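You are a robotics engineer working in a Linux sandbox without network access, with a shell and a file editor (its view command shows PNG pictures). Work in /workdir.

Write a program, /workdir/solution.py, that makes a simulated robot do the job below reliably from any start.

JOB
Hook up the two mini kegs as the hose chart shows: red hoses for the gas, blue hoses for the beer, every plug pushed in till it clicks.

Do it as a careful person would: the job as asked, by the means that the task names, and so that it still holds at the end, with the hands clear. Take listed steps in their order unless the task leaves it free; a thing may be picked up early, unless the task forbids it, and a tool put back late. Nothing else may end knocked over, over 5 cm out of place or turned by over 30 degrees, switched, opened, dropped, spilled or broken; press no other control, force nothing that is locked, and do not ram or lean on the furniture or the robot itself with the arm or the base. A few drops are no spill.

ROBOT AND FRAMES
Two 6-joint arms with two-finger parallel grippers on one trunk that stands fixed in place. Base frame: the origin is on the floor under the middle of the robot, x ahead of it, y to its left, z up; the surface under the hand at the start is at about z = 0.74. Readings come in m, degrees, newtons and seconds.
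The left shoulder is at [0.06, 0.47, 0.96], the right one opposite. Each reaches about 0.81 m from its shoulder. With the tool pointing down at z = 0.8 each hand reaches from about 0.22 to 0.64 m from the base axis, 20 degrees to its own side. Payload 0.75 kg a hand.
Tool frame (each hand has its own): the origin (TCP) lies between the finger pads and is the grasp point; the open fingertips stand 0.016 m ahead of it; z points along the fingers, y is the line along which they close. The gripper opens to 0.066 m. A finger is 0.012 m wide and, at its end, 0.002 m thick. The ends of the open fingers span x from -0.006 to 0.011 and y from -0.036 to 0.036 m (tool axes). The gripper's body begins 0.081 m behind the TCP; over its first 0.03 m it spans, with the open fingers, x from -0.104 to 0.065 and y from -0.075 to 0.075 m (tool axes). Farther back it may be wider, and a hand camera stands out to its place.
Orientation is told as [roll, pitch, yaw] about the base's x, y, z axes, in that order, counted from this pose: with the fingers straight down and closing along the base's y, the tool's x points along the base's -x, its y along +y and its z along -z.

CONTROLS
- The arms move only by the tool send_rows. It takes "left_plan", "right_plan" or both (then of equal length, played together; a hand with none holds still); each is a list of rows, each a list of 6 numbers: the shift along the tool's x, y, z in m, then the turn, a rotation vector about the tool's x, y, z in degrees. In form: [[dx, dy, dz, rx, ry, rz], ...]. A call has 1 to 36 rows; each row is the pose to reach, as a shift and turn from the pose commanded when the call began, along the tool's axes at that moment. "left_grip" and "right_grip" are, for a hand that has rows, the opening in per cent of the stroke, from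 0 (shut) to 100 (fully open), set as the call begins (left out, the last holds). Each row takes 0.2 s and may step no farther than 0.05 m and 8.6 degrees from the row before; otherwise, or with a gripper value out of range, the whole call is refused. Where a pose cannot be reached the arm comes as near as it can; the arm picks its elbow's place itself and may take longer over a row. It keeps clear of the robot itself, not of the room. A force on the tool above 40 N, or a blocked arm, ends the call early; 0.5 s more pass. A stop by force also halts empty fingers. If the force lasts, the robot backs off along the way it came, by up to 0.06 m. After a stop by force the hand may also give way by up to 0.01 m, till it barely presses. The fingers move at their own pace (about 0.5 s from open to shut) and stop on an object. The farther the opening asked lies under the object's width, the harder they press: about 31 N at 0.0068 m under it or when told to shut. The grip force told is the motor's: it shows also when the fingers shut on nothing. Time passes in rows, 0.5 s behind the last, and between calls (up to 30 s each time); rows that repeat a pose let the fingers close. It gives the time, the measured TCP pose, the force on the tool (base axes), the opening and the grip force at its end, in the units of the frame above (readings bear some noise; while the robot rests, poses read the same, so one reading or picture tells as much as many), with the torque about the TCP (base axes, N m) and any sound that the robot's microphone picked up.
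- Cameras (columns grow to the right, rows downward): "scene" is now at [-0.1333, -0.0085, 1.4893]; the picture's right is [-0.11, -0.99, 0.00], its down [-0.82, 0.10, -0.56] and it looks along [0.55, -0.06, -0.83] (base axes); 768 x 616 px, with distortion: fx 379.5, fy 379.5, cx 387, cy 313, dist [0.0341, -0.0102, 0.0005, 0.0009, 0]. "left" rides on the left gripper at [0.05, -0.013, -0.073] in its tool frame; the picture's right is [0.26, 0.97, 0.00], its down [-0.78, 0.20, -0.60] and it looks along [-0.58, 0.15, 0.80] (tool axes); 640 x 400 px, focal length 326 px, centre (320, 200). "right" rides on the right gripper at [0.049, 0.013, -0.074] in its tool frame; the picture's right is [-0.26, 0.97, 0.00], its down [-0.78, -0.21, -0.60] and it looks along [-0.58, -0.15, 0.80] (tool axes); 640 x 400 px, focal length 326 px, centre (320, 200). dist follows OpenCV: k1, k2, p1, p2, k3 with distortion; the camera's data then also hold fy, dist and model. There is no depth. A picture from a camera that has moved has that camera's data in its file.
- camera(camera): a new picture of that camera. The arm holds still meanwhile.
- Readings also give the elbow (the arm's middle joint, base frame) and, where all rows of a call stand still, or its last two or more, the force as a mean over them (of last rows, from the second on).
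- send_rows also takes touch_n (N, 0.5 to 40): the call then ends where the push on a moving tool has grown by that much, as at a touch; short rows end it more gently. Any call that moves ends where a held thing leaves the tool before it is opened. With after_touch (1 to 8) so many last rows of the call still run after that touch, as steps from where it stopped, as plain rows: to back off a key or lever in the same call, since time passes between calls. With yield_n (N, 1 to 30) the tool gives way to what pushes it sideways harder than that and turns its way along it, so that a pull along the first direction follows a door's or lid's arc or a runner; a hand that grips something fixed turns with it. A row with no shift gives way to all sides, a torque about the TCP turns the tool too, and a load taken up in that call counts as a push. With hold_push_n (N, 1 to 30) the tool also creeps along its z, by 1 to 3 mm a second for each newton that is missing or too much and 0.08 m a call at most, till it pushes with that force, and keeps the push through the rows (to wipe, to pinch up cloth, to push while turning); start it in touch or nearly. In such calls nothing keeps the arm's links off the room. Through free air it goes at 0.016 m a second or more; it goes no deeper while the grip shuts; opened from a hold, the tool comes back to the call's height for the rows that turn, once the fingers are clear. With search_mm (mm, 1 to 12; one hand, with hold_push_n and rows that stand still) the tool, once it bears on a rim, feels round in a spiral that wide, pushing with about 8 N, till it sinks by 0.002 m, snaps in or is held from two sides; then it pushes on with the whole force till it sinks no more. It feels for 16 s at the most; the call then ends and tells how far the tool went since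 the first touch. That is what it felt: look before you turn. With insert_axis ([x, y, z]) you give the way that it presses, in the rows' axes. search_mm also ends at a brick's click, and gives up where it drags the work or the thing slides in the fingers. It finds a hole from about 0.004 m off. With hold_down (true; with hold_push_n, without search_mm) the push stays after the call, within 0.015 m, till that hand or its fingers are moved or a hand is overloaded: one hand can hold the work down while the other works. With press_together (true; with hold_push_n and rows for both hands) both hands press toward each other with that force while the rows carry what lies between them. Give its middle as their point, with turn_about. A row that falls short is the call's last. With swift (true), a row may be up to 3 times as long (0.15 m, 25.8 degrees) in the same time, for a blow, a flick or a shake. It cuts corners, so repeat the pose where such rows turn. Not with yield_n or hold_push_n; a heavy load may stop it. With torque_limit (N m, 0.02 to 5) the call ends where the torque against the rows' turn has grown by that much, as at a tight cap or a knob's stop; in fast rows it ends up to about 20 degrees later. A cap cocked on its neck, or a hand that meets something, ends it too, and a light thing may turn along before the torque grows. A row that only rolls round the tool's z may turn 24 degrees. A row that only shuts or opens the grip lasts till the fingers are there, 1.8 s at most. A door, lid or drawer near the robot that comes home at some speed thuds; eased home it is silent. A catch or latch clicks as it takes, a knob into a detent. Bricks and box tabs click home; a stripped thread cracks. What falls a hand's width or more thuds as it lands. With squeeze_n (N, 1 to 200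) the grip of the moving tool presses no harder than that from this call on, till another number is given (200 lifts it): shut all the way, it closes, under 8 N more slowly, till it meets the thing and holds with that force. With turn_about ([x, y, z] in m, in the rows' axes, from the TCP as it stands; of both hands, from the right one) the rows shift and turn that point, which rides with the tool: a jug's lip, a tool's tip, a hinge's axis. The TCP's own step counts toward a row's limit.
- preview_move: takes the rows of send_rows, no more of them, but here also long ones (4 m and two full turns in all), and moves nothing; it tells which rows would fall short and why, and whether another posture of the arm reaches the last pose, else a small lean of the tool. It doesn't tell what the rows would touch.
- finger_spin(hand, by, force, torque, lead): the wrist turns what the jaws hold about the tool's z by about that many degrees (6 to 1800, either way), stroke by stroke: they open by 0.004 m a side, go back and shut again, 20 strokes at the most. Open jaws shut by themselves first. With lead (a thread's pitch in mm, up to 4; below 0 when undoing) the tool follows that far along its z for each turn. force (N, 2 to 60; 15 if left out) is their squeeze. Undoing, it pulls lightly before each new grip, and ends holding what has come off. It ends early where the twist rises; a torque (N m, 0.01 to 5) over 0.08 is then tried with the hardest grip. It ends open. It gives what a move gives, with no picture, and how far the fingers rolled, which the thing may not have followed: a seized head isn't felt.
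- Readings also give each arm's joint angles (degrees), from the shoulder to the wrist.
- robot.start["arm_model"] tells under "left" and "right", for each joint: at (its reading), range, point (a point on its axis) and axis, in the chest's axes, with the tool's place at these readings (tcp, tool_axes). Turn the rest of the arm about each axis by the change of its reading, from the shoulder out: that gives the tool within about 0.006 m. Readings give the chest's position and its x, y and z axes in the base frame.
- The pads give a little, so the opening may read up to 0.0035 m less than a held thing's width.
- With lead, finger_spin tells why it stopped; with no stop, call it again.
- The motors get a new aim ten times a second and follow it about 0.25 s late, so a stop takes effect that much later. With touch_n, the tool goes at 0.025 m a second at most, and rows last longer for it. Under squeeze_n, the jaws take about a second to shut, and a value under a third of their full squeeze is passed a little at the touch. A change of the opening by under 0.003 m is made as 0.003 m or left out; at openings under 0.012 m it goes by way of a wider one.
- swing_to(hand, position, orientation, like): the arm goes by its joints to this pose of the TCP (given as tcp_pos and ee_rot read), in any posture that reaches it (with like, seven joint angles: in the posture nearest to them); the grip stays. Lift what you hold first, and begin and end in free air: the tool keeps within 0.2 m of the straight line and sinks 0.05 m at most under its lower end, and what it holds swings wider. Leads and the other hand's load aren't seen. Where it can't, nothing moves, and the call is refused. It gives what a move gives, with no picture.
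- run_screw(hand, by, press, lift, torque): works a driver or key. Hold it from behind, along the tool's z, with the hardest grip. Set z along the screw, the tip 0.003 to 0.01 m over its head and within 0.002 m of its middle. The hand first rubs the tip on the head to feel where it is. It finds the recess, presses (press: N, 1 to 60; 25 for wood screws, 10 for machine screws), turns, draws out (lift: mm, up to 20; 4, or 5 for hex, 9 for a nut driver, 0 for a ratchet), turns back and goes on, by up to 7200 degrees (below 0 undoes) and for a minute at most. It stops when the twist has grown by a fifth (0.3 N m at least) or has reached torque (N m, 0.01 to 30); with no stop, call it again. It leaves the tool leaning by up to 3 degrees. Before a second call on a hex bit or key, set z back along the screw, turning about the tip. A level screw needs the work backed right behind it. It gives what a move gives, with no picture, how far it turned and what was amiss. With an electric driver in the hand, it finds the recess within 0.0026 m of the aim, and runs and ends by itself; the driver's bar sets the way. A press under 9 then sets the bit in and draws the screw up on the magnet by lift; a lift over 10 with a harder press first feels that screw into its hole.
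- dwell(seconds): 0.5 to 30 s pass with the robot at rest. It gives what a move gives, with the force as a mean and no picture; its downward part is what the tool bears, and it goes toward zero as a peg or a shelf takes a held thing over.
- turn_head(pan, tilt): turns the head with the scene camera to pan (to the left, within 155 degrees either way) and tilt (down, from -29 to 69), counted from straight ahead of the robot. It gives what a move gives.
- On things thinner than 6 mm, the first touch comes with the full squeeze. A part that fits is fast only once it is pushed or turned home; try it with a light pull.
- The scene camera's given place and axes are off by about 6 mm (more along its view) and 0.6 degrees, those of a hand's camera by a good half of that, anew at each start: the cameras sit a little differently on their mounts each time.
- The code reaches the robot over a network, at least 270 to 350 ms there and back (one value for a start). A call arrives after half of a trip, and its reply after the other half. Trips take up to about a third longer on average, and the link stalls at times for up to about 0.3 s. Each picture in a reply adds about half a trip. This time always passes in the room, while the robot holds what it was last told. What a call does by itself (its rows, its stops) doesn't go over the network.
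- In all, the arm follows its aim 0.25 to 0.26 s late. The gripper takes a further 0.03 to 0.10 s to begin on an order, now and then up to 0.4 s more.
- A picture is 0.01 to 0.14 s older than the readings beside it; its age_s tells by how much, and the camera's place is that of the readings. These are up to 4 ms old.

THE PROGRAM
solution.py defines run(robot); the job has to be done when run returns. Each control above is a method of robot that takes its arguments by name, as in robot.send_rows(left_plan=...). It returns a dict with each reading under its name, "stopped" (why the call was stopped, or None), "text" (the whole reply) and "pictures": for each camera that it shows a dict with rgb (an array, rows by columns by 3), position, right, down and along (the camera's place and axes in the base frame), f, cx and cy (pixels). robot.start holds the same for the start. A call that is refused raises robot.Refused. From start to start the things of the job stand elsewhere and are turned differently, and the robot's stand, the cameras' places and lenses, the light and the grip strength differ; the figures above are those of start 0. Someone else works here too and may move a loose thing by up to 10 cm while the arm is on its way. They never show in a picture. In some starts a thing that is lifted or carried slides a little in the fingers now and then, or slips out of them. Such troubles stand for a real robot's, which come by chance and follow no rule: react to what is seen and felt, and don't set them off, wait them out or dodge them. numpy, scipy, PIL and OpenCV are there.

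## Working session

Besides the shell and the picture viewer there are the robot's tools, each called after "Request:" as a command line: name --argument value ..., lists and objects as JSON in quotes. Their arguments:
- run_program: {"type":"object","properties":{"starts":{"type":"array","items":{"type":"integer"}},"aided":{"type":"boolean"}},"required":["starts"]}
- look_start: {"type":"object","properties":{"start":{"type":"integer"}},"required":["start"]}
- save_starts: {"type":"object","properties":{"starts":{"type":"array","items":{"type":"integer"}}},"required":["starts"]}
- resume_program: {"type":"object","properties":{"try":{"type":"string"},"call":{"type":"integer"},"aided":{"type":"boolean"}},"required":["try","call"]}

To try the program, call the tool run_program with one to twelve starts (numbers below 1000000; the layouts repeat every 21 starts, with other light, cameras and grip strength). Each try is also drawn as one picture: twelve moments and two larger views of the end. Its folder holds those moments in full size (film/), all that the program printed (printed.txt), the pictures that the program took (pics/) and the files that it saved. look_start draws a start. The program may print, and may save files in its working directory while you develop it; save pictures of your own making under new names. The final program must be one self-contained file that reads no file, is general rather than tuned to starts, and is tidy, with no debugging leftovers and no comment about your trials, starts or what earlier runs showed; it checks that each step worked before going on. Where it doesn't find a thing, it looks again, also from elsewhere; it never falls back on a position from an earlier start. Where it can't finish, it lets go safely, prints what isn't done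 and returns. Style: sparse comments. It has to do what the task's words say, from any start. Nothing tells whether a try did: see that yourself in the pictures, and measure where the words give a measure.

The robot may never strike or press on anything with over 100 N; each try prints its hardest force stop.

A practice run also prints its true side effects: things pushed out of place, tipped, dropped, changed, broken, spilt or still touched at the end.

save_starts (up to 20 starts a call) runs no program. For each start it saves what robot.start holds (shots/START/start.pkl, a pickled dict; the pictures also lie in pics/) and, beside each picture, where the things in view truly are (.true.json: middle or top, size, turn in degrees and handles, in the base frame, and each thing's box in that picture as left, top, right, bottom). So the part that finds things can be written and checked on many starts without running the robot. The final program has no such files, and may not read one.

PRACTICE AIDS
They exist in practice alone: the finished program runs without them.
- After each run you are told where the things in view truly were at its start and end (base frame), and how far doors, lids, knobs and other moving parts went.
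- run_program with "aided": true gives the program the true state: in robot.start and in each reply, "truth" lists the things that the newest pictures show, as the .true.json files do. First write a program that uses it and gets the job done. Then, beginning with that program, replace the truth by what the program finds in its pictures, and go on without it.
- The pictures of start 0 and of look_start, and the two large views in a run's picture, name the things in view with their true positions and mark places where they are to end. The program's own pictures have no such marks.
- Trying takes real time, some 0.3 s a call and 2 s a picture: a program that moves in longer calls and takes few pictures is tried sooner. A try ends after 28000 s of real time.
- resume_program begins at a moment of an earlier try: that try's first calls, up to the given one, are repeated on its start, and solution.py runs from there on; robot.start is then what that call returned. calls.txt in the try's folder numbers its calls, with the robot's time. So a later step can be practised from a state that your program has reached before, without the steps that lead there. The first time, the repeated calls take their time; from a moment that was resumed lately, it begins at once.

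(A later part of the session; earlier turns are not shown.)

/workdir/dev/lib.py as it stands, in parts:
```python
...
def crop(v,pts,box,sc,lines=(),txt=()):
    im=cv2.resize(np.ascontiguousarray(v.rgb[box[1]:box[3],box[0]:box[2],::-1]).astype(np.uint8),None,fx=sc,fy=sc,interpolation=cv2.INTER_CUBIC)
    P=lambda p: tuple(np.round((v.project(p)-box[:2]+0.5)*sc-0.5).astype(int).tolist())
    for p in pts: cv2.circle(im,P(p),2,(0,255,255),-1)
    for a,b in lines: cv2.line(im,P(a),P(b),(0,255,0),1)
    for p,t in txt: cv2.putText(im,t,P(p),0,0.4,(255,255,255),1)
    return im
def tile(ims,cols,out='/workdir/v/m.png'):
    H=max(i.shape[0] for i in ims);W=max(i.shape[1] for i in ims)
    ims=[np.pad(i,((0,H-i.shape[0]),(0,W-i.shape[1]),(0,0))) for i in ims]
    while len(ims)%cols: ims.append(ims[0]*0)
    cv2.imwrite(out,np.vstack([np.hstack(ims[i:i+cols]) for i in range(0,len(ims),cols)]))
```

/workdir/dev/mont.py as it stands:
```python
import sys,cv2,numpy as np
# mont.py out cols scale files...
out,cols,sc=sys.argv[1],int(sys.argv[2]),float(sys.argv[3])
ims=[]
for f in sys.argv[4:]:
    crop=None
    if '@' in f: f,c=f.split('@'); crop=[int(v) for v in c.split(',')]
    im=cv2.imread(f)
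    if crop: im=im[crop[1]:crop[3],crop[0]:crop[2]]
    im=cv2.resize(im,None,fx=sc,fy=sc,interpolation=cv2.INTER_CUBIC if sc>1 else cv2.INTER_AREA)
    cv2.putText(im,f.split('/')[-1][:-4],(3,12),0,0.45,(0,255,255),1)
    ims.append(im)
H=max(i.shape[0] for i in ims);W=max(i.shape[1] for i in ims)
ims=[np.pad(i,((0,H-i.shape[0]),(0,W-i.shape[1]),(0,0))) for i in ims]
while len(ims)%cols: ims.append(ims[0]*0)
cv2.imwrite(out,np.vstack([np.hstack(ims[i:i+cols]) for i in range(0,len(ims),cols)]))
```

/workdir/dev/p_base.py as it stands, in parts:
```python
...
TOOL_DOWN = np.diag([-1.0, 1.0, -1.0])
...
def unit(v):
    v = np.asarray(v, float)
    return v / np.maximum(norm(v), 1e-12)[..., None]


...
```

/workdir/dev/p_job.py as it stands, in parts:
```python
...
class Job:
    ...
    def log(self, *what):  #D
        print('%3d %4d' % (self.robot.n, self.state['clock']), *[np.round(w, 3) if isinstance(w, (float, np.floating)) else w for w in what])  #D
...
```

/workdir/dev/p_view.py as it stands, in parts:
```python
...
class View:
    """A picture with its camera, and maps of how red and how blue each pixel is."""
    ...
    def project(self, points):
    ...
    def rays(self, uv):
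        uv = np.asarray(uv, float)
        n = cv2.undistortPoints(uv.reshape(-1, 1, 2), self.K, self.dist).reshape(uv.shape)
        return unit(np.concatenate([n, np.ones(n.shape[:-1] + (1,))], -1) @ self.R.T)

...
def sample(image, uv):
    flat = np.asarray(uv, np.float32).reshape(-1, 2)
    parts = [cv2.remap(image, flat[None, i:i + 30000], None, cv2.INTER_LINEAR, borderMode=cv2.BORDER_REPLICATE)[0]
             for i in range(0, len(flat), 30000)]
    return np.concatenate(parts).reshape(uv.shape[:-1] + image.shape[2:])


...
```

View /workdir/runs/024_start0/film.png

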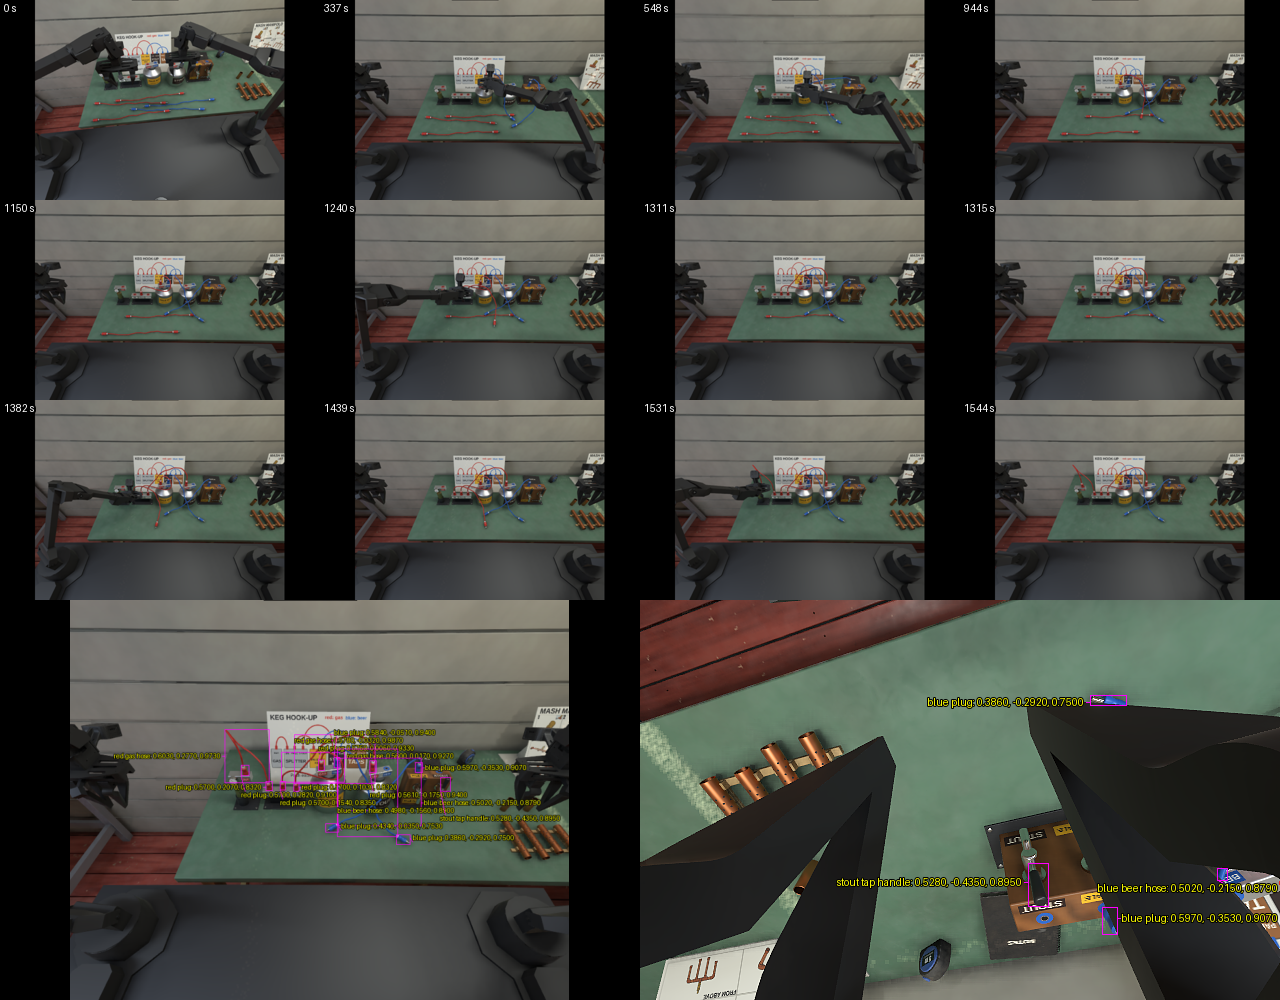

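```bash
cd /workdir; grep " collar\| top \|heard" runs/024_start0/printed.txt | cut -c1-120; python3 dev/show.py 024 3 1.5 39@200,0,500,220 44@200,0,500,220 46@200,0,500,220 171@200,0,500,220 176@200,0,500,220 178@200,0,500,220 470-480h@200,0,500,220
```

```text
 46   82   collar 0.0 [ 0.4 -0.5  2.7]
178  344   collar 0.0 [-0.2  0.1  3.6]
284  558   collar 0.0 [-0.5  1.6  0.8]
477  922   collar 16.4 [-0.4  0.9  0.7]
478  929 heard snap
478  929   top 22 [-1.8  1.5 -7.2] [4.2, -3.6, 20.3] 16.4
566 1092   collar 4.1 [3.2 1.3 6.7]
567 1099   top 22 [4.4 2.8 5.7] [1.2, -1.1, 22.1] 4.0
575 1108   collar 4.0 [2.2 0.2 6.9]
576 1115   top 27 [3.4 3.  5.5] [0.4, 2.8, 27.3] 4.1
584 1125   collar 4.5 [2.6 0.7 6.3]
585 1132   top 32 [4.1 3.7 4.7] [7.5, -3.4, 30.1] 4.7
639 1226   collar 16.4 [ 0.5 -0.6  0.3]
640 1232 heard snap
640 1232   top 22 [ 0.8  0.6 -3.6] [3.7, -2.2, 20.1] 16.4
723 1378 heard snap
803 1527 heard snap
```

View /workdir/v/m.png

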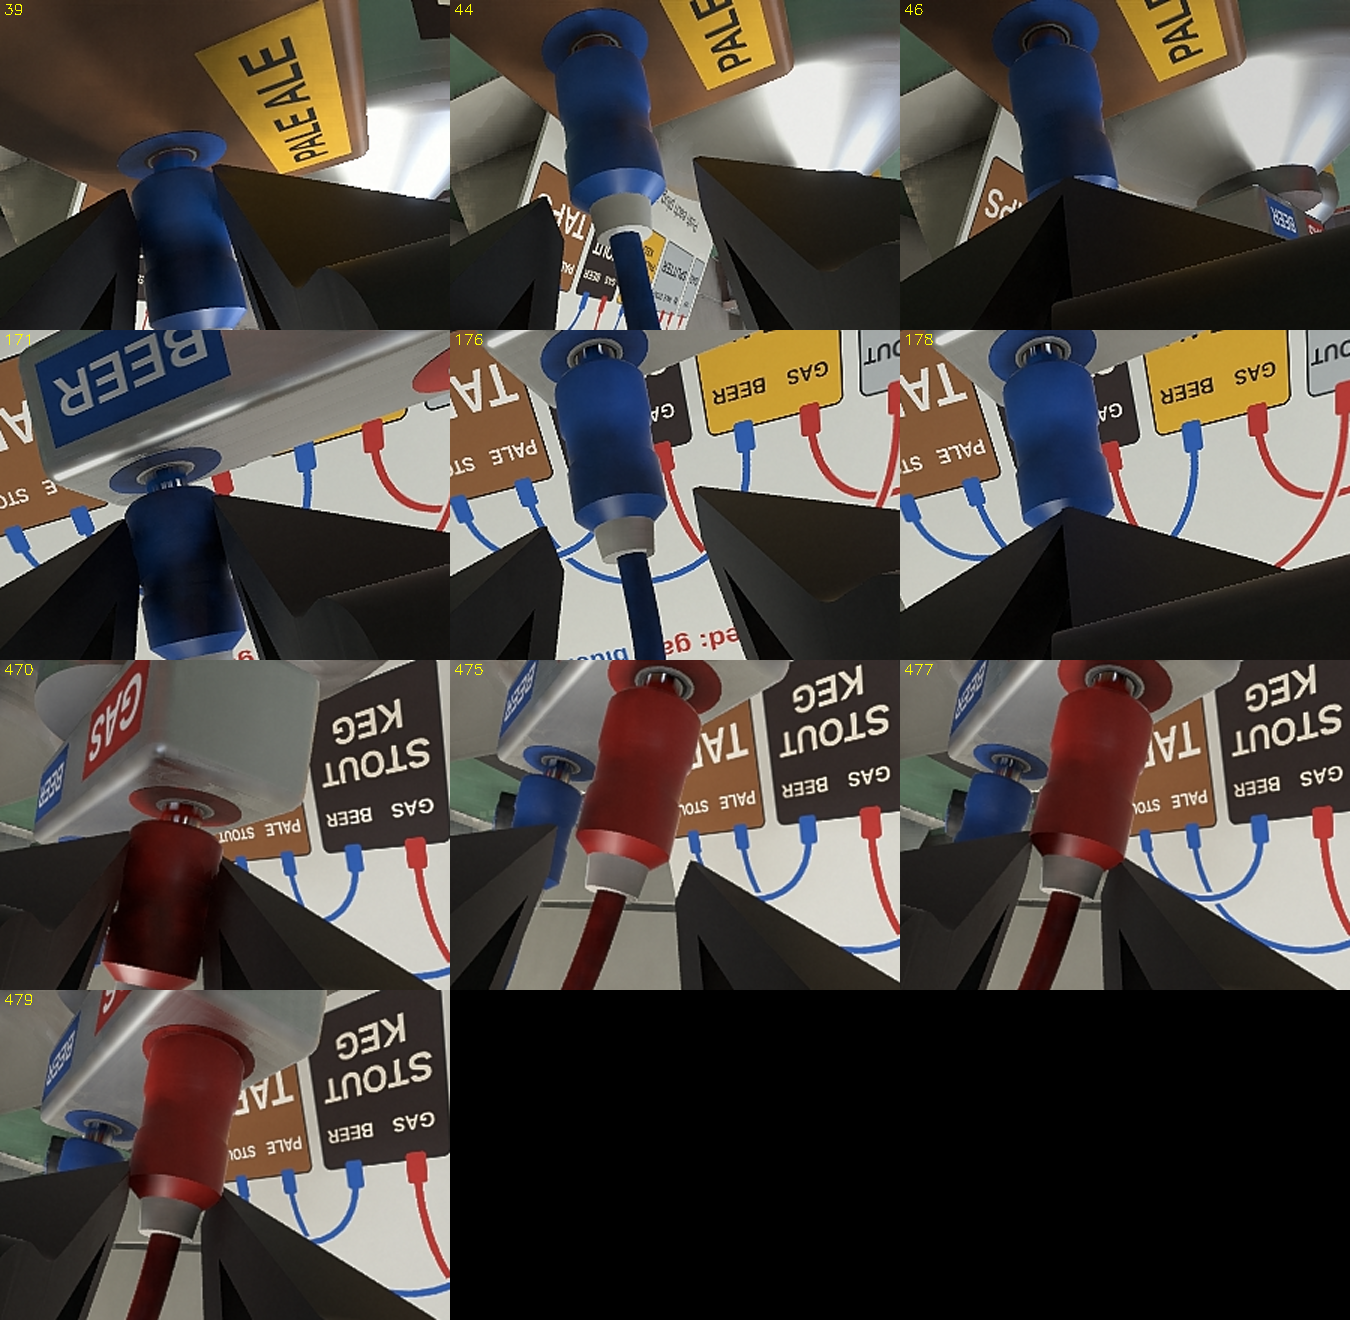

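```bash
cd /workdir; ls shots | tr '\n' ' '; ls shots/0/pics; python3 dev/mont.py v/m.png 3 0.7 shots/{0,1,2,3,12,7}/pics/000_left.png shots/{0,1,2,3,12,7}/pics/000_right.png
```

```text
0 1 10 11 12 13 14 15 16 17 18 19 2 3 4 5 6 7 8 9 000_left.json
000_left.png
000_left.true.json
000_right.json
000_right.png
000_right.true.json
000_scene.json
000_scene.png
000_scene.true.json
```

View /workdir/v/m.png

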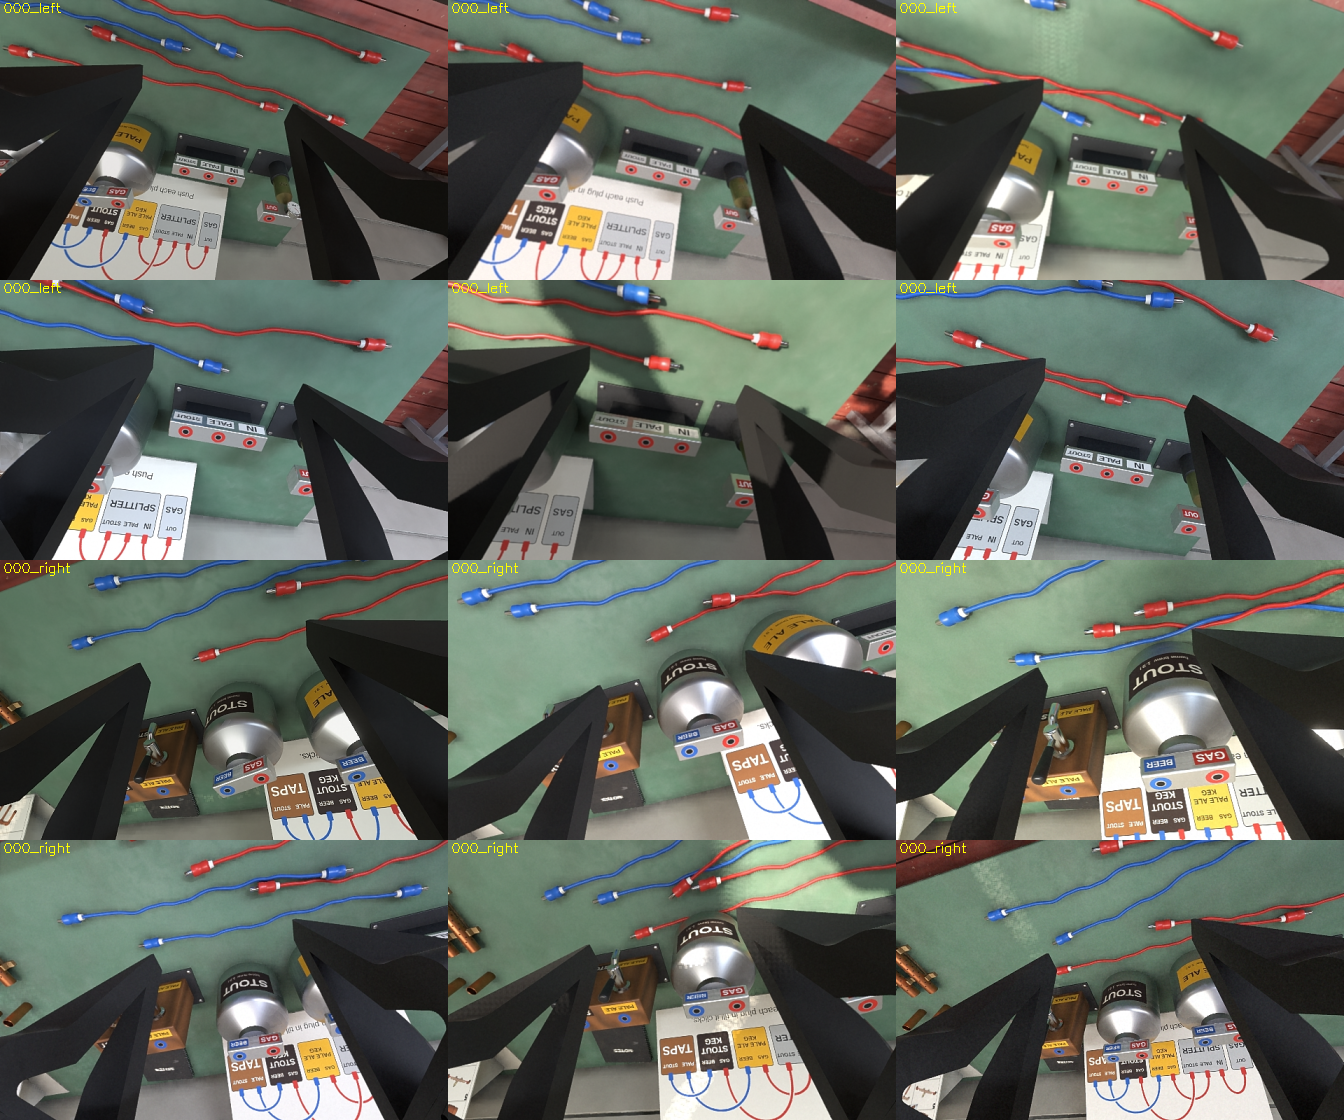

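```bash
cd /workdir/dev; cat > t16.py <<'E'
exec(open('lib.py').read())
for n in (0,1,2,3,7,12):
    s=pickle.load(open(f'../shots/{n}/start.pkl','rb'))
    for side in ('left','right'):
        v=View(s['pictures'][side]); R=Rotation.from_euler('xyz',s[side+'_ee_rot'],degrees=True).as_matrix()@TOOL_DOWN; p=np.array(s[side+'_tcp_pos'])
        print(n,side,((v.pos-p)@R*1000).round(1),(v.R[:,2]@R).round(3),(v.R[:,0]@R).round(3),v.f,v.K[:2,2],s[side+'_grip_width'])
E
python3 t16.py; python3 - <<'E'
import cv2,numpy as np
ims=[]
for f,bs in (('3/pics/000_right',((140,130,300,300),(380,80,540,250))),('3/pics/000_left',((100,60,260,230),(380,110,540,280)))):
    im=cv2.imread('/workdir/shots/'+f+'.png'); im=(255*(im/255.)**0.5).astype(np.uint8)
    ims.append(np.hstack([cv2.resize(im[b[1]:b[3],b[0]:b[2]],None,fx=3.5,fy=3.5,interpolation=cv2.INTER_CUBIC) for b in bs]))
cv2.imwrite('/workdir/v/m.png',np.vstack(ims))
E
```

```text
0 left [ 49.7 -13.4 -72.7] [-0.578  0.153  0.802] [0.256 0.967 0.   ] 325.8 [319.5 199.5] 0.0661
0 right [ 48.7  12.7 -73.6] [-0.577 -0.153  0.802] [-0.255  0.967  0.001] 325.8 [319.5 199.5] 0.0661
1 left [ 48.5 -13.  -73. ] [-0.578  0.152  0.801] [0.256 0.967 0.002] 325.8 [319.5 199.5] 0.066
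1 right [ 48.6  12.8 -73.6] [-0.578 -0.153  0.801] [-0.256  0.967  0.   ] 325.8 [319.5 199.5] 0.066
2 left [ 48.2 -12.8 -73.7] [-0.577  0.151  0.802] [0.255 0.967 0.001] 325.8 [319.5 199.5] 0.066
2 right [ 48.7  12.7 -73.8] [-0.577 -0.153  0.802] [-0.257  0.966 -0.   ] 325.8 [319.5 199.5] 0.066
3 left [ 48.  -12.8 -73.5] [-0.576  0.153  0.803] [ 0.256  0.967 -0.   ] 325.8 [319.5 199.5] 0.0659
3 right [ 48.9  12.8 -73.7] [-0.577 -0.154  0.802] [-0.256  0.967  0.001] 325.8 [319.5 199.5] 0.0659
7 left [ 48.5 -12.8 -73.1] [-0.576  0.152  0.803] [0.255 0.967 0.001] 325.8 [319.5 199.5] 0.066
7 right [ 48.4  12.8 -73.4] [-0.577 -0.153  0.802] [-0.256  0.967  0.   ] 325.8 [319.5 199.5] 0.066
12 left [ 48.9 -13.3 -73.5] [-0.578  0.152  0.802] [0.255 0.967 0.001] 325.8 [319.5 199.5] 0.066
12 right [ 48.6  12.8 -73.8] [-0.577 -0.153  0.802] [-0.256  0.967  0.   ] 325.8 [319.5 199.5] 0.066
```

View /workdir/v/m.png

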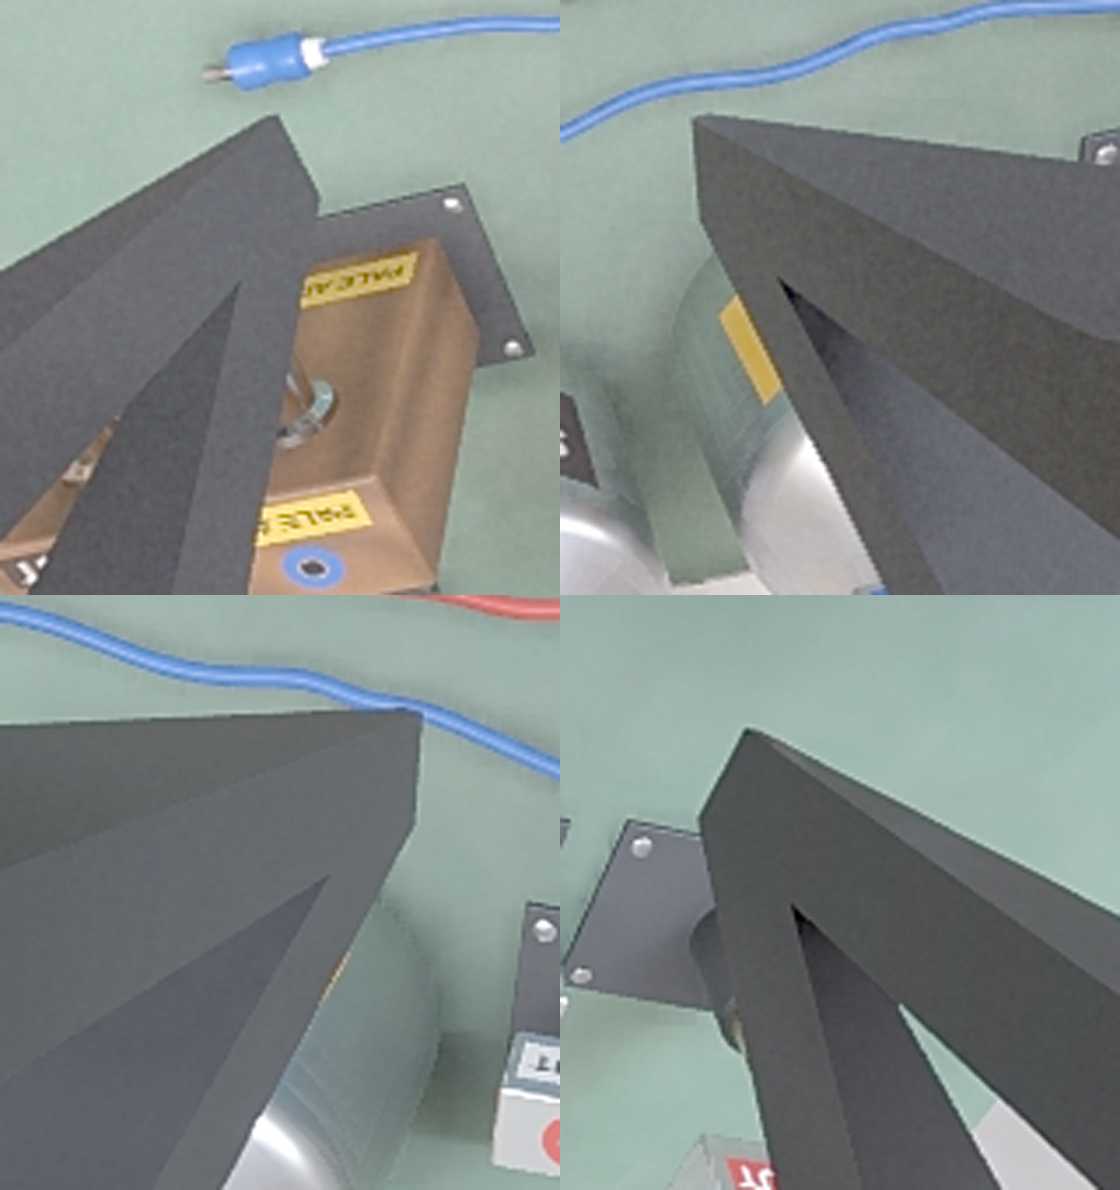

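```bash
cd /workdir/dev; cat > t17.py <<'E'
exec(open('lib.py').read())
from scipy.optimize import least_squares
def toolview(n,side):
    s=pickle.load(open(f'../shots/{n}/start.pkl','rb'))
    v=View(s['pictures'][side]); R=Rotation.from_euler('xyz',s[side+'_ee_rot'],degrees=True).as_matrix()@TOOL_DOWN; p=np.array(s[side+'_tcp_pos'])
    v.pos,v.R=(v.pos-p)@R,R.T@v.R; return v
v=toolview(3,'right')
def onplane(uv,y):
    d=v.rays(np.array(uv)-0.5); return v.pos+d*((y-v.pos[1])/d[1])
def tri(a,b):
    r=least_squares(lambda x: np.r_[v.project([x[0],-0.033+x[2],x[1]])-np.array(a)+0.5, v.project([x[0],0.033+x[2],x[1]])-np.array(b)+0.5],[0,0.01,0]); return r.x*1000,r.fun
print('A',tri((218.6,162.9),(418,114.3))); print('B',tri((231.1,187.1),(420,142.3)))
def plane(a,b,m): n=np.cross(v.rays(np.array(a)),v.rays(np.array(b))); return n*[1,m,1]
print('outer',unit(np.cross(plane((217.,162.9),(140,207.7),-1),plane((422.3,112.9),(540,127.1),1))))
print('inner',unit(np.cross(plane((231.1,187.1),(210.6,300),-1),plane((420,142.3),(473.4,250),1))))
E
python3 t17.py
```

```text
A (array([ 4.2987, 21.3446, -1.229 ]), array([-0.0363, -0.1497,  0.0329,  0.1358]))
B (array([-5.735 , 21.6084, -1.3052]), array([-0.1821, -0.7963,  0.1661,  0.7262]))
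outer [ 0.1691  0.4287 -0.8875]
inner [-0.3367  0.0894 -0.9374]
```

```bash
cd /workdir/dev; cat > t18.py <<'E'
exec(open('t17.py').read().split("v=toolview(3")[0])
from scipy.optimize import minimize
def model(P,width=0.066):
    xa,xb,th,ox,oy,ix,iy=P
    t=np.linspace(0.1,1,10)[:,None]
    A,B=np.array([xa,width/2,0.016]),np.array([xb,width/2,0.016])
    edges=[(A+[0,th,0]+0.022*np.array([ox,oy,-1]),A+[0,th,0]),(A,B),(B,B+0.022*np.array([ix,iy,-1]))]
    pts=np.vstack([a+(t-0.05)*(b-a) for a,b in edges]); tan=np.repeat([b-a for a,b in edges],10,0)
    return np.vstack([pts,pts*[1,-1,1]]),np.vstack([tan,-tan*[1,-1,1]])
def score(v,L,pts,tan,shifts,w):
    uv=v.project(pts-shifts[:,None]); n=unit(v.project(pts+1e-4*tan)-v.project(pts))[:,::-1]*[1,-1]*-1
    return np.tanh(2*(sample(L,uv+w*n)-sample(L,uv-w*n))).mean(1)
def fit(v,P):
    L=np.log(v.smooth.max(-1)+10); pts,tan=model(P); best=np.zeros(3)
    for step,n,w in ((0.0012,11,3),(0.0004,4,1.5),(0.00013,4,0.8)):
        g=np.mgrid[-n:n+1,-n:n+1,-n:n+1].reshape(3,-1).T*step*[1,1,2]
        c=best+g@v.R.T; s=score(v,L,pts,tan,c,w); best=c[s.argmax()]
    return best,s.max()
P=np.array([0.005,-0.005,0.0015,0.19,0.483,-0.36,0.05])
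V=[(n,side,toolview(n,side)) for n in range(20) for side in ('left','right')]
for it in range(3):
    t=time.time(); F=[fit(v,P) for _,_,v in V]; print(time.time()-t)
    Ls=[np.log(v.smooth.max(-1)+10) for _,_,v in V]; S=np.array([1e-3,1e-3,1e-3,.03,.03,.03,.03])
    r=minimize(lambda x:-np.mean([score(v,L,*model(P+x*S),f[0][None],1.0)[0] for (_,_,v),L,f in zip(V,Ls,F)]),np.zeros(7),method='Nelder-Mead',options=dict(initial_simplex=np.vstack([np.zeros(7),np.eye(7)*0.5]),maxfev=400))
    P=P+r.x*S; print(P*[1e3,1e3,1e3,1,1,1,1],r.fun)
for (n,side,v),(b,s) in zip(V,F): print(n,side,(b*1000).round(1),'cam',(b@v.R*1000).round(1),round(float(s),2))
B=np.array([f[0] for f in F])*1000; print(B[::2].mean(0),B[1::2].mean(0),B.std(0))
tile([crop(v,model(P)[0]-f[0],(120,50,520,280),0.85) for (_,_,v),f in zip(V,F)][:24],4)
E
python3 t18.py
```

```text
2.060058355331421
[ 4.8991 -5.1237  1.7727  0.1868  0.4829 -0.3512  0.0926] -0.7941135764122009
2.0373218059539795
[ 4.8729 -5.0588  1.8154  0.1879  0.4794 -0.357   0.0962] -0.8028074502944946
1.8309154510498047
[ 4.8439 -5.0091  1.8759  0.187   0.481  -0.3561  0.0954] -0.8039296865463257
0 left [-6.6  4.2 -3.2] cam [2.4 7.9 1.9] 0.83
0 right [-10.7  -1.6   6. ] cam [ 1.2  5.1 11.2] 0.88
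1 left [-9.1  4.3  5.9] cam [ 1.9  4.4 10.7] 0.76
1 right [3.4 1.  1. ] cam [ 0.1 -3.5 -1.3] 0.67
2 left [ 0.9  1.7 -3. ] cam [ 1.9  1.5 -2.7] 0.74
2 right [-6.5  1.2  1.5] cam [2.8 3.9 4.8] 0.69
3 left [-5.9 -0.9 -2.7] cam [-2.4  6.   1.1] 0.74
3 right [ 0.9  1.2 -5.8] cam [ 0.9  2.5 -5.3] 0.78
4 left [-3.5  1.5 -3.8] cam [ 0.5  5.3 -0.8] 0.73
4 right [-4.1 -0.3 -2.4] cam [0.8 4.7 0.5] 0.73
5 left [-4.2 -4.1 -1.6] cam [-5.1  3.3  0.5] 0.8
5 right [ 0.1  1.3 -5.3] cam [ 1.2  2.8 -4.5] 0.77
6 left [-2.9  1.7 -1. ] cam [0.9 3.2 1.1] 0.82
6 right [-1.9 -1.7 -3.7] cam [-1.2  4.  -1.6] 0.72
7 left [-1.2  0.3 -1.2] cam [-0.   1.7 -0.3] 0.85
7 right [ 0.3  0.8 -4. ] cam [ 0.7  2.  -3.5] 0.8
8 left [-3.8  0.9  5.1] cam [-0.1  0.1  6.4] 0.82
8 right [-0.3  1.4 -1.6] cam [ 1.5  0.9 -1.3] 0.75
9 left [ 1.2  0.9 -5.6] cam [ 1.2  2.7 -5.1] 0.82
9 right [-7.7  0.2  5.8] cam [2.1 2.5 9.1] 0.78
10 left [-0.8 -2.3 -0.4] cam [-2.4  0.4 -0.3] 0.73
10 right [-4.   2.   4.8] cam [ 2.9 -0.1  5.9] 0.74
11 left [-4.4  1.7  1.5] cam [0.5 2.9 4. ] 0.77
11 right [-1.9 -0.8 -1.5] cam [-0.3  2.5  0. ] 0.8
12 left [-6.5  3.7  0.6] cam [1.9 5.5 4.8] 0.57
12 right [-5.9  3.1 -3. ] cam [4.5 5.7 0.5] 0.56
13 left [-1.6  0.7 -5.9] cam [ 0.3  4.9 -3.7] 0.71
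13 right [-12.4  -6.1   8.8] cam [-2.7  5.6 15.2] 0.7
14 left [-0.8 -2.  -7.9] cam [-2.1  4.9 -6.1] 0.65
14 right [ 0.5  0.4 -8.2] cam [ 0.3  4.4 -6.9] 0.71
15 left [-0.5  1.8 -3.7] cam [ 1.6  2.9 -2.4] 0.79
15 right [-2.1 -1.5 -3.2] cam [-0.9  3.9 -1.1] 0.73
16 left [-5.4 -1.5  1.4] cam [-2.8  3.1  4. ] 0.85
16 right [-6.9 -2.9  8.8] cam [-1.1  0.7 11.5] 0.83
17 left [-3.3 -0.5  0.1] cam [-1.3  2.4  1.9] 0.8
17 right [-3.9 -0.3 -3.2] cam [ 0.7  5.1 -0.3] 0.76
18 left [-0.4 -2.1 -2.5] cam [-2.1  1.3 -2.1] 0.81
18 right [-5.7  0.3  0.6] cam [1.7 4.  3.7] 0.82
19 left [-1.7 -1.2  1.6] cam [-1.6  0.1  2.1] 0.64
19 right [-3.3 -3.5 -2.7] cam [-2.5  4.9  0.3] 0.46
[-3.0267  0.4436 -1.3302] [-3.6135 -0.2952 -0.3643] [3.375  2.1793 4.1569]
```

View /workdir/v/m.png

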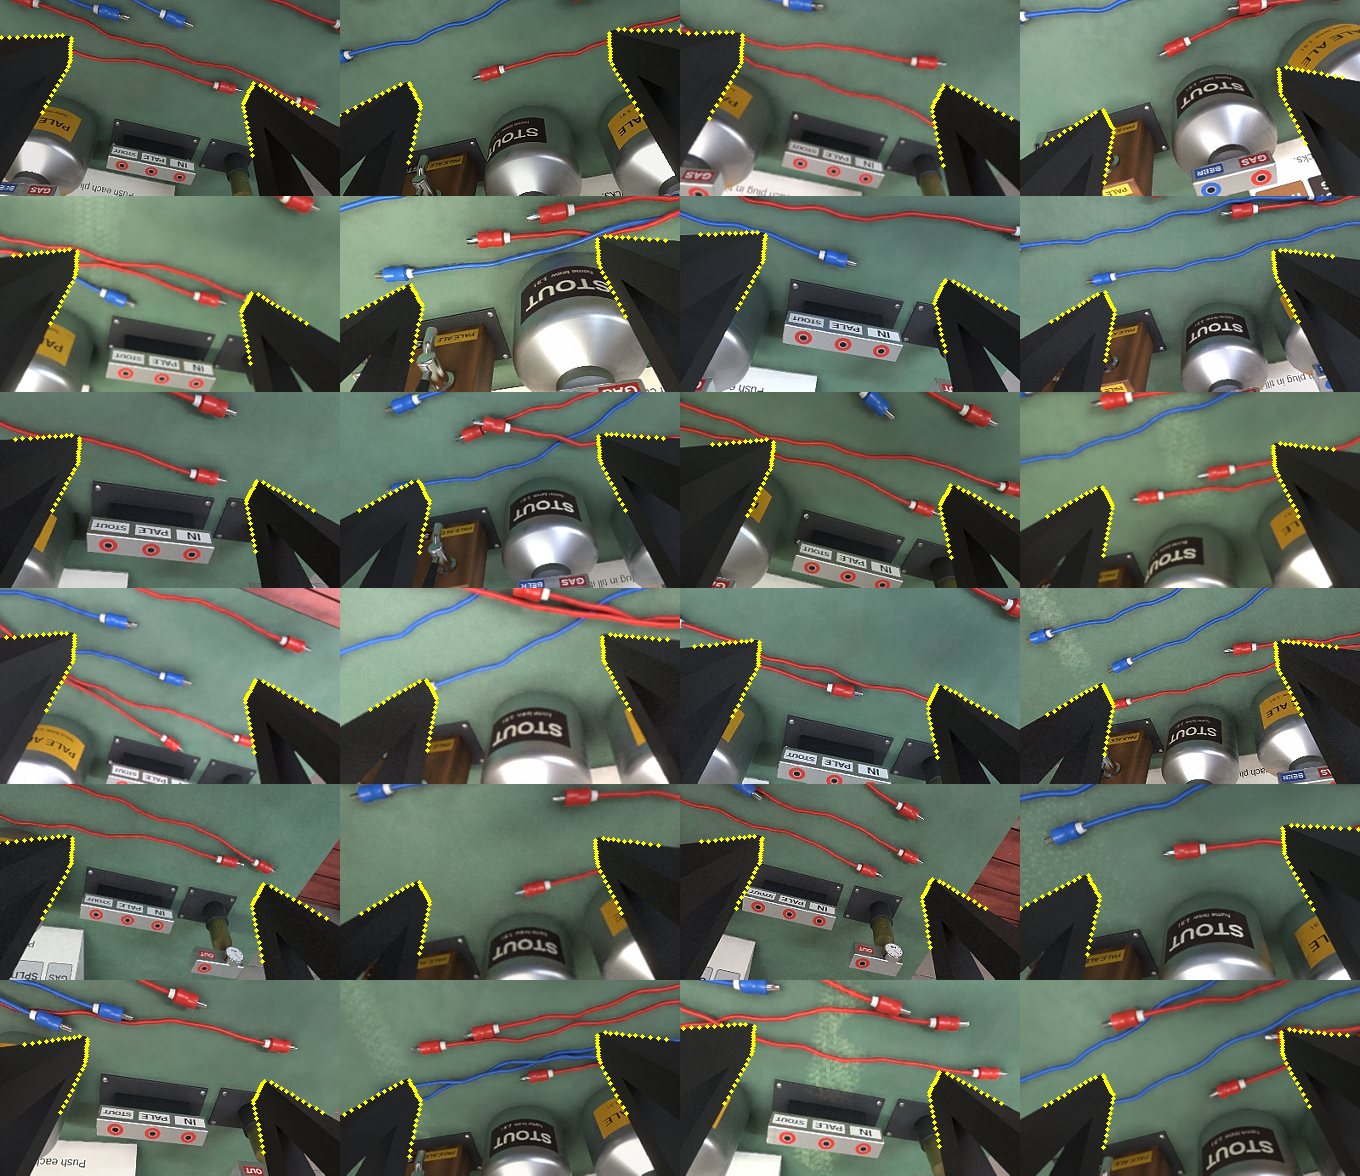

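```bash
cd /workdir; awk '$1>=480 && $1<=586' runs/024_start0/printed.txt | grep -v "travel\|spy\| ring " | cut -c1-190 | head -70
```

```text
485  943 free end [([0.276, -0.1], 1.4, 8.7), ([0.402, 0.24], 1.4, 8.1), ([0.404, -0.152], 1.2, 2.6), ([0.416, -0.232], 1.1, 6.8), ([0.562, -0.2], 0.6, 7.2)] [ 0.3563 -0.1595  0.756 ]
485  943 SECOND splitter PALE right cost 16.962 False [ 0.404 -0.152  0.75 ]
486  943   grasp right cost 1.962 pitch 33.0 y_z -0.336
488  951   sight [([0.401, -0.134, 0.766], [-0.74, 0.19, -0.65], 0.8)] [([0.405, -0.147, 0.758], 49)]
488  951   grasp right cost 3.645 pitch 28.0 y_z -0.31
491  956   sight [([0.402, -0.131, 0.764], [-0.72, 0.18, -0.67], 0.81)] [([0.405, -0.147, 0.758], 49)]
491  956   grasp right cost 3.109 pitch 28.0 y_z -0.303
493  958   sight [([0.401, -0.132, 0.763], [-0.72, 0.19, -0.66], 0.82)] [([0.405, -0.147, 0.758], 49)]
493  958   grasp right cost 3.208 pitch 28.0 y_z -0.304
495  960   sight [([0.401, -0.132, 0.763], [-0.72, 0.19, -0.66], 0.8)] [([0.405, -0.147, 0.758], 49)]
495  960   grasp right cost 3.236 pitch 28.0 y_z -0.304
498  964   shut 0.0 [-1.3597  0.6565  0.5323]
498  964 TROUBLE the fingers did not close on the plug alone
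503  976 free end [([0.276, -0.1], 1.4, 7.0), ([0.402, 0.24], 1.4, 5.5), ([0.416, -0.232], 1.3, 5.1), ([0.406, -0.166], 1.2, 3.7), ([0.536, -0.192], 0.6, 4.4), ([0.564, -0.204], 0.6, 4.8)] N
503  976 SECOND splitter PALE right cost 17.772 False [ 0.406 -0.166  0.75 ]
504  976   grasp right cost 2.772 pitch 28.0 y_z -0.485
506  983   sight [([0.397, -0.144, 0.764], [-0.73, 0.11, -0.68], 0.83)] [([0.404, -0.16, 0.759], 47)]
506  983   grasp right cost 3.153 pitch 28.0 y_z -0.299
508  986   sight [([0.399, -0.143, 0.764], [-0.72, 0.12, -0.68], 0.81)] [([0.404, -0.16, 0.759], 47)]
508  986   grasp right cost 3.242 pitch 28.0 y_z -0.298
510  988   sight [([0.398, -0.144, 0.764], [-0.72, 0.11, -0.69], 0.8)] [([0.404, -0.16, 0.759], 47)]
510  988   grasp right cost 3.112 pitch 28.0 y_z -0.295
512  990   sight [([0.398, -0.144, 0.763], [-0.72, 0.11, -0.68], 0.79)] [([0.404, -0.16, 0.759], 47)]
512  990   grasp right cost 3.194 pitch 28.0 y_z -0.297
515  995   shut 17.3 [-1.3573 -0.0722  1.6457]
517  997   held [3.  2.4 5.2] pitch 26.0 side 0.0 0.811 0.017 [([0.403, -0.157, 0.814], 50)]
517  997 TROUBLE the plug has to be taken anew
519 1002 put down 0.969 [0.3563 0.1606 0.756 ]
526 1022 free end [([0.276, -0.1], 1.4, 9.5), ([0.402, 0.24], 1.4, 6.4), ([0.372, 0.058], 1.4, 3.3), ([0.416, -0.232], 1.2, 7.3)] [0.3563 0.1606 0.756 ]
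526 1022 SECOND splitter PALE left cost 1.329 True [0.372 0.058 0.75 ]
527 1022   grasp left cost 1.201 pitch 33.0 y_z 0.336
529 1030   sight [([0.377, 0.067, 0.752], [-0.36, 0.88, -0.31], 0.84)] [([0.379, 0.064, 0.752], 69)]
529 1030   grasp left cost 1.386 pitch 33.0 y_z 0.197
532 1036   sight [([0.378, 0.068, 0.754], [-0.35, 0.88, -0.32], 0.83)] [([0.379, 0.064, 0.752], 69)]
532 1036   grasp left cost 1.353 pitch 33.0 y_z 0.197
534 1038   sight [([0.378, 0.068, 0.753], [-0.35, 0.88, -0.34], 0.83)] [([0.379, 0.064, 0.752], 69)]
534 1038   grasp left cost 1.313 pitch 33.0 y_z 0.196
536 1040   sight [([0.379, 0.068, 0.753], [-0.35, 0.88, -0.33], 0.8)] [([0.379, 0.064, 0.752], 69)]
536 1040   grasp left cost 1.342 pitch 33.0 y_z 0.197
539 1044   shut 17.3 [-0.3244  1.4099 -0.6143]
541 1046   held [ 1.4 -3.7  7.6] pitch 31.3 side -1.0 0.87 0.017 [([0.376, 0.063, 0.806], 71)]
543 1051   held [ 2.2 -4.2  7.6] pitch 30.5 side -0.5 0.883 0.017 [([0.457, 0.109, 0.91], 11)]
543 1051   rings [([0.016, 0.016, -0.002], 0.95, 2.25), ([0.015, 0.068, -0.001], 0.93, -1.28), ([0.022, -0.035, -0.005], 0.67, 0.37), ([-0.021, -0.035, 0.018], 0.5, -0.77)]
544 1051 insert splitter PALE left cost 0.16 az 0.0
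547 1057   held [ 1.9 -4.1  7.6] pitch 30.6 side -0.2 0.897 0.017 [([0.552, 0.159, 0.864], 2)]
549 1060   held [ 2.1 -3.7  7.8] pitch 30.9 side -0.1 0.746 0.017 [([0.571, 0.155, 0.858], 2)]
551 1062   held [ 2.1 -3.9  7.7] pitch 30.6 side -0.2 0.808 0.017 [([0.569, 0.155, 0.853], 2)]
555 1073   try [-1.2  0. ] pre [-0.2 -0.9  2. ] end [-1.8  0.4 -7.8] [-0.2, -1.7, 8.9]
556 1077   push 13 [-1.4  0.5 -9.1] [-1.7, -0.2, 17.0]
557 1081   push 16 [-1.2  0.8 -9.6] [-3.6, 2.5, 17.3]
559 1083   held [ 1.5 -3.9  7.4] pitch 33.3 side 0.5 0.685 0.017 [([0.569, 0.156, 0.837], 3)]
559 1083   depth 8.922
566 1092   collar 4.1 [3.2 1.3 6.7]
567 1099   top 22 [4.4 2.8 5.7] [1.2, -1.1, 22.1] 4.0
575 1108   collar 4.0 [2.2 0.2 6.9]
576 1115   top 27 [3.4 3.  5.5] [0.4, 2.8, 27.3] 4.1
584 1125   collar 4.5 [2.6 0.7 6.3]
585 1132   top 32 [4.1 3.7 4.7] [7.5, -3.4, 30.1] 4.7
```

```bash
cd /workdir; python3 dev/show.py 024 4 0.53 484-568
```

```text
(no output)
```

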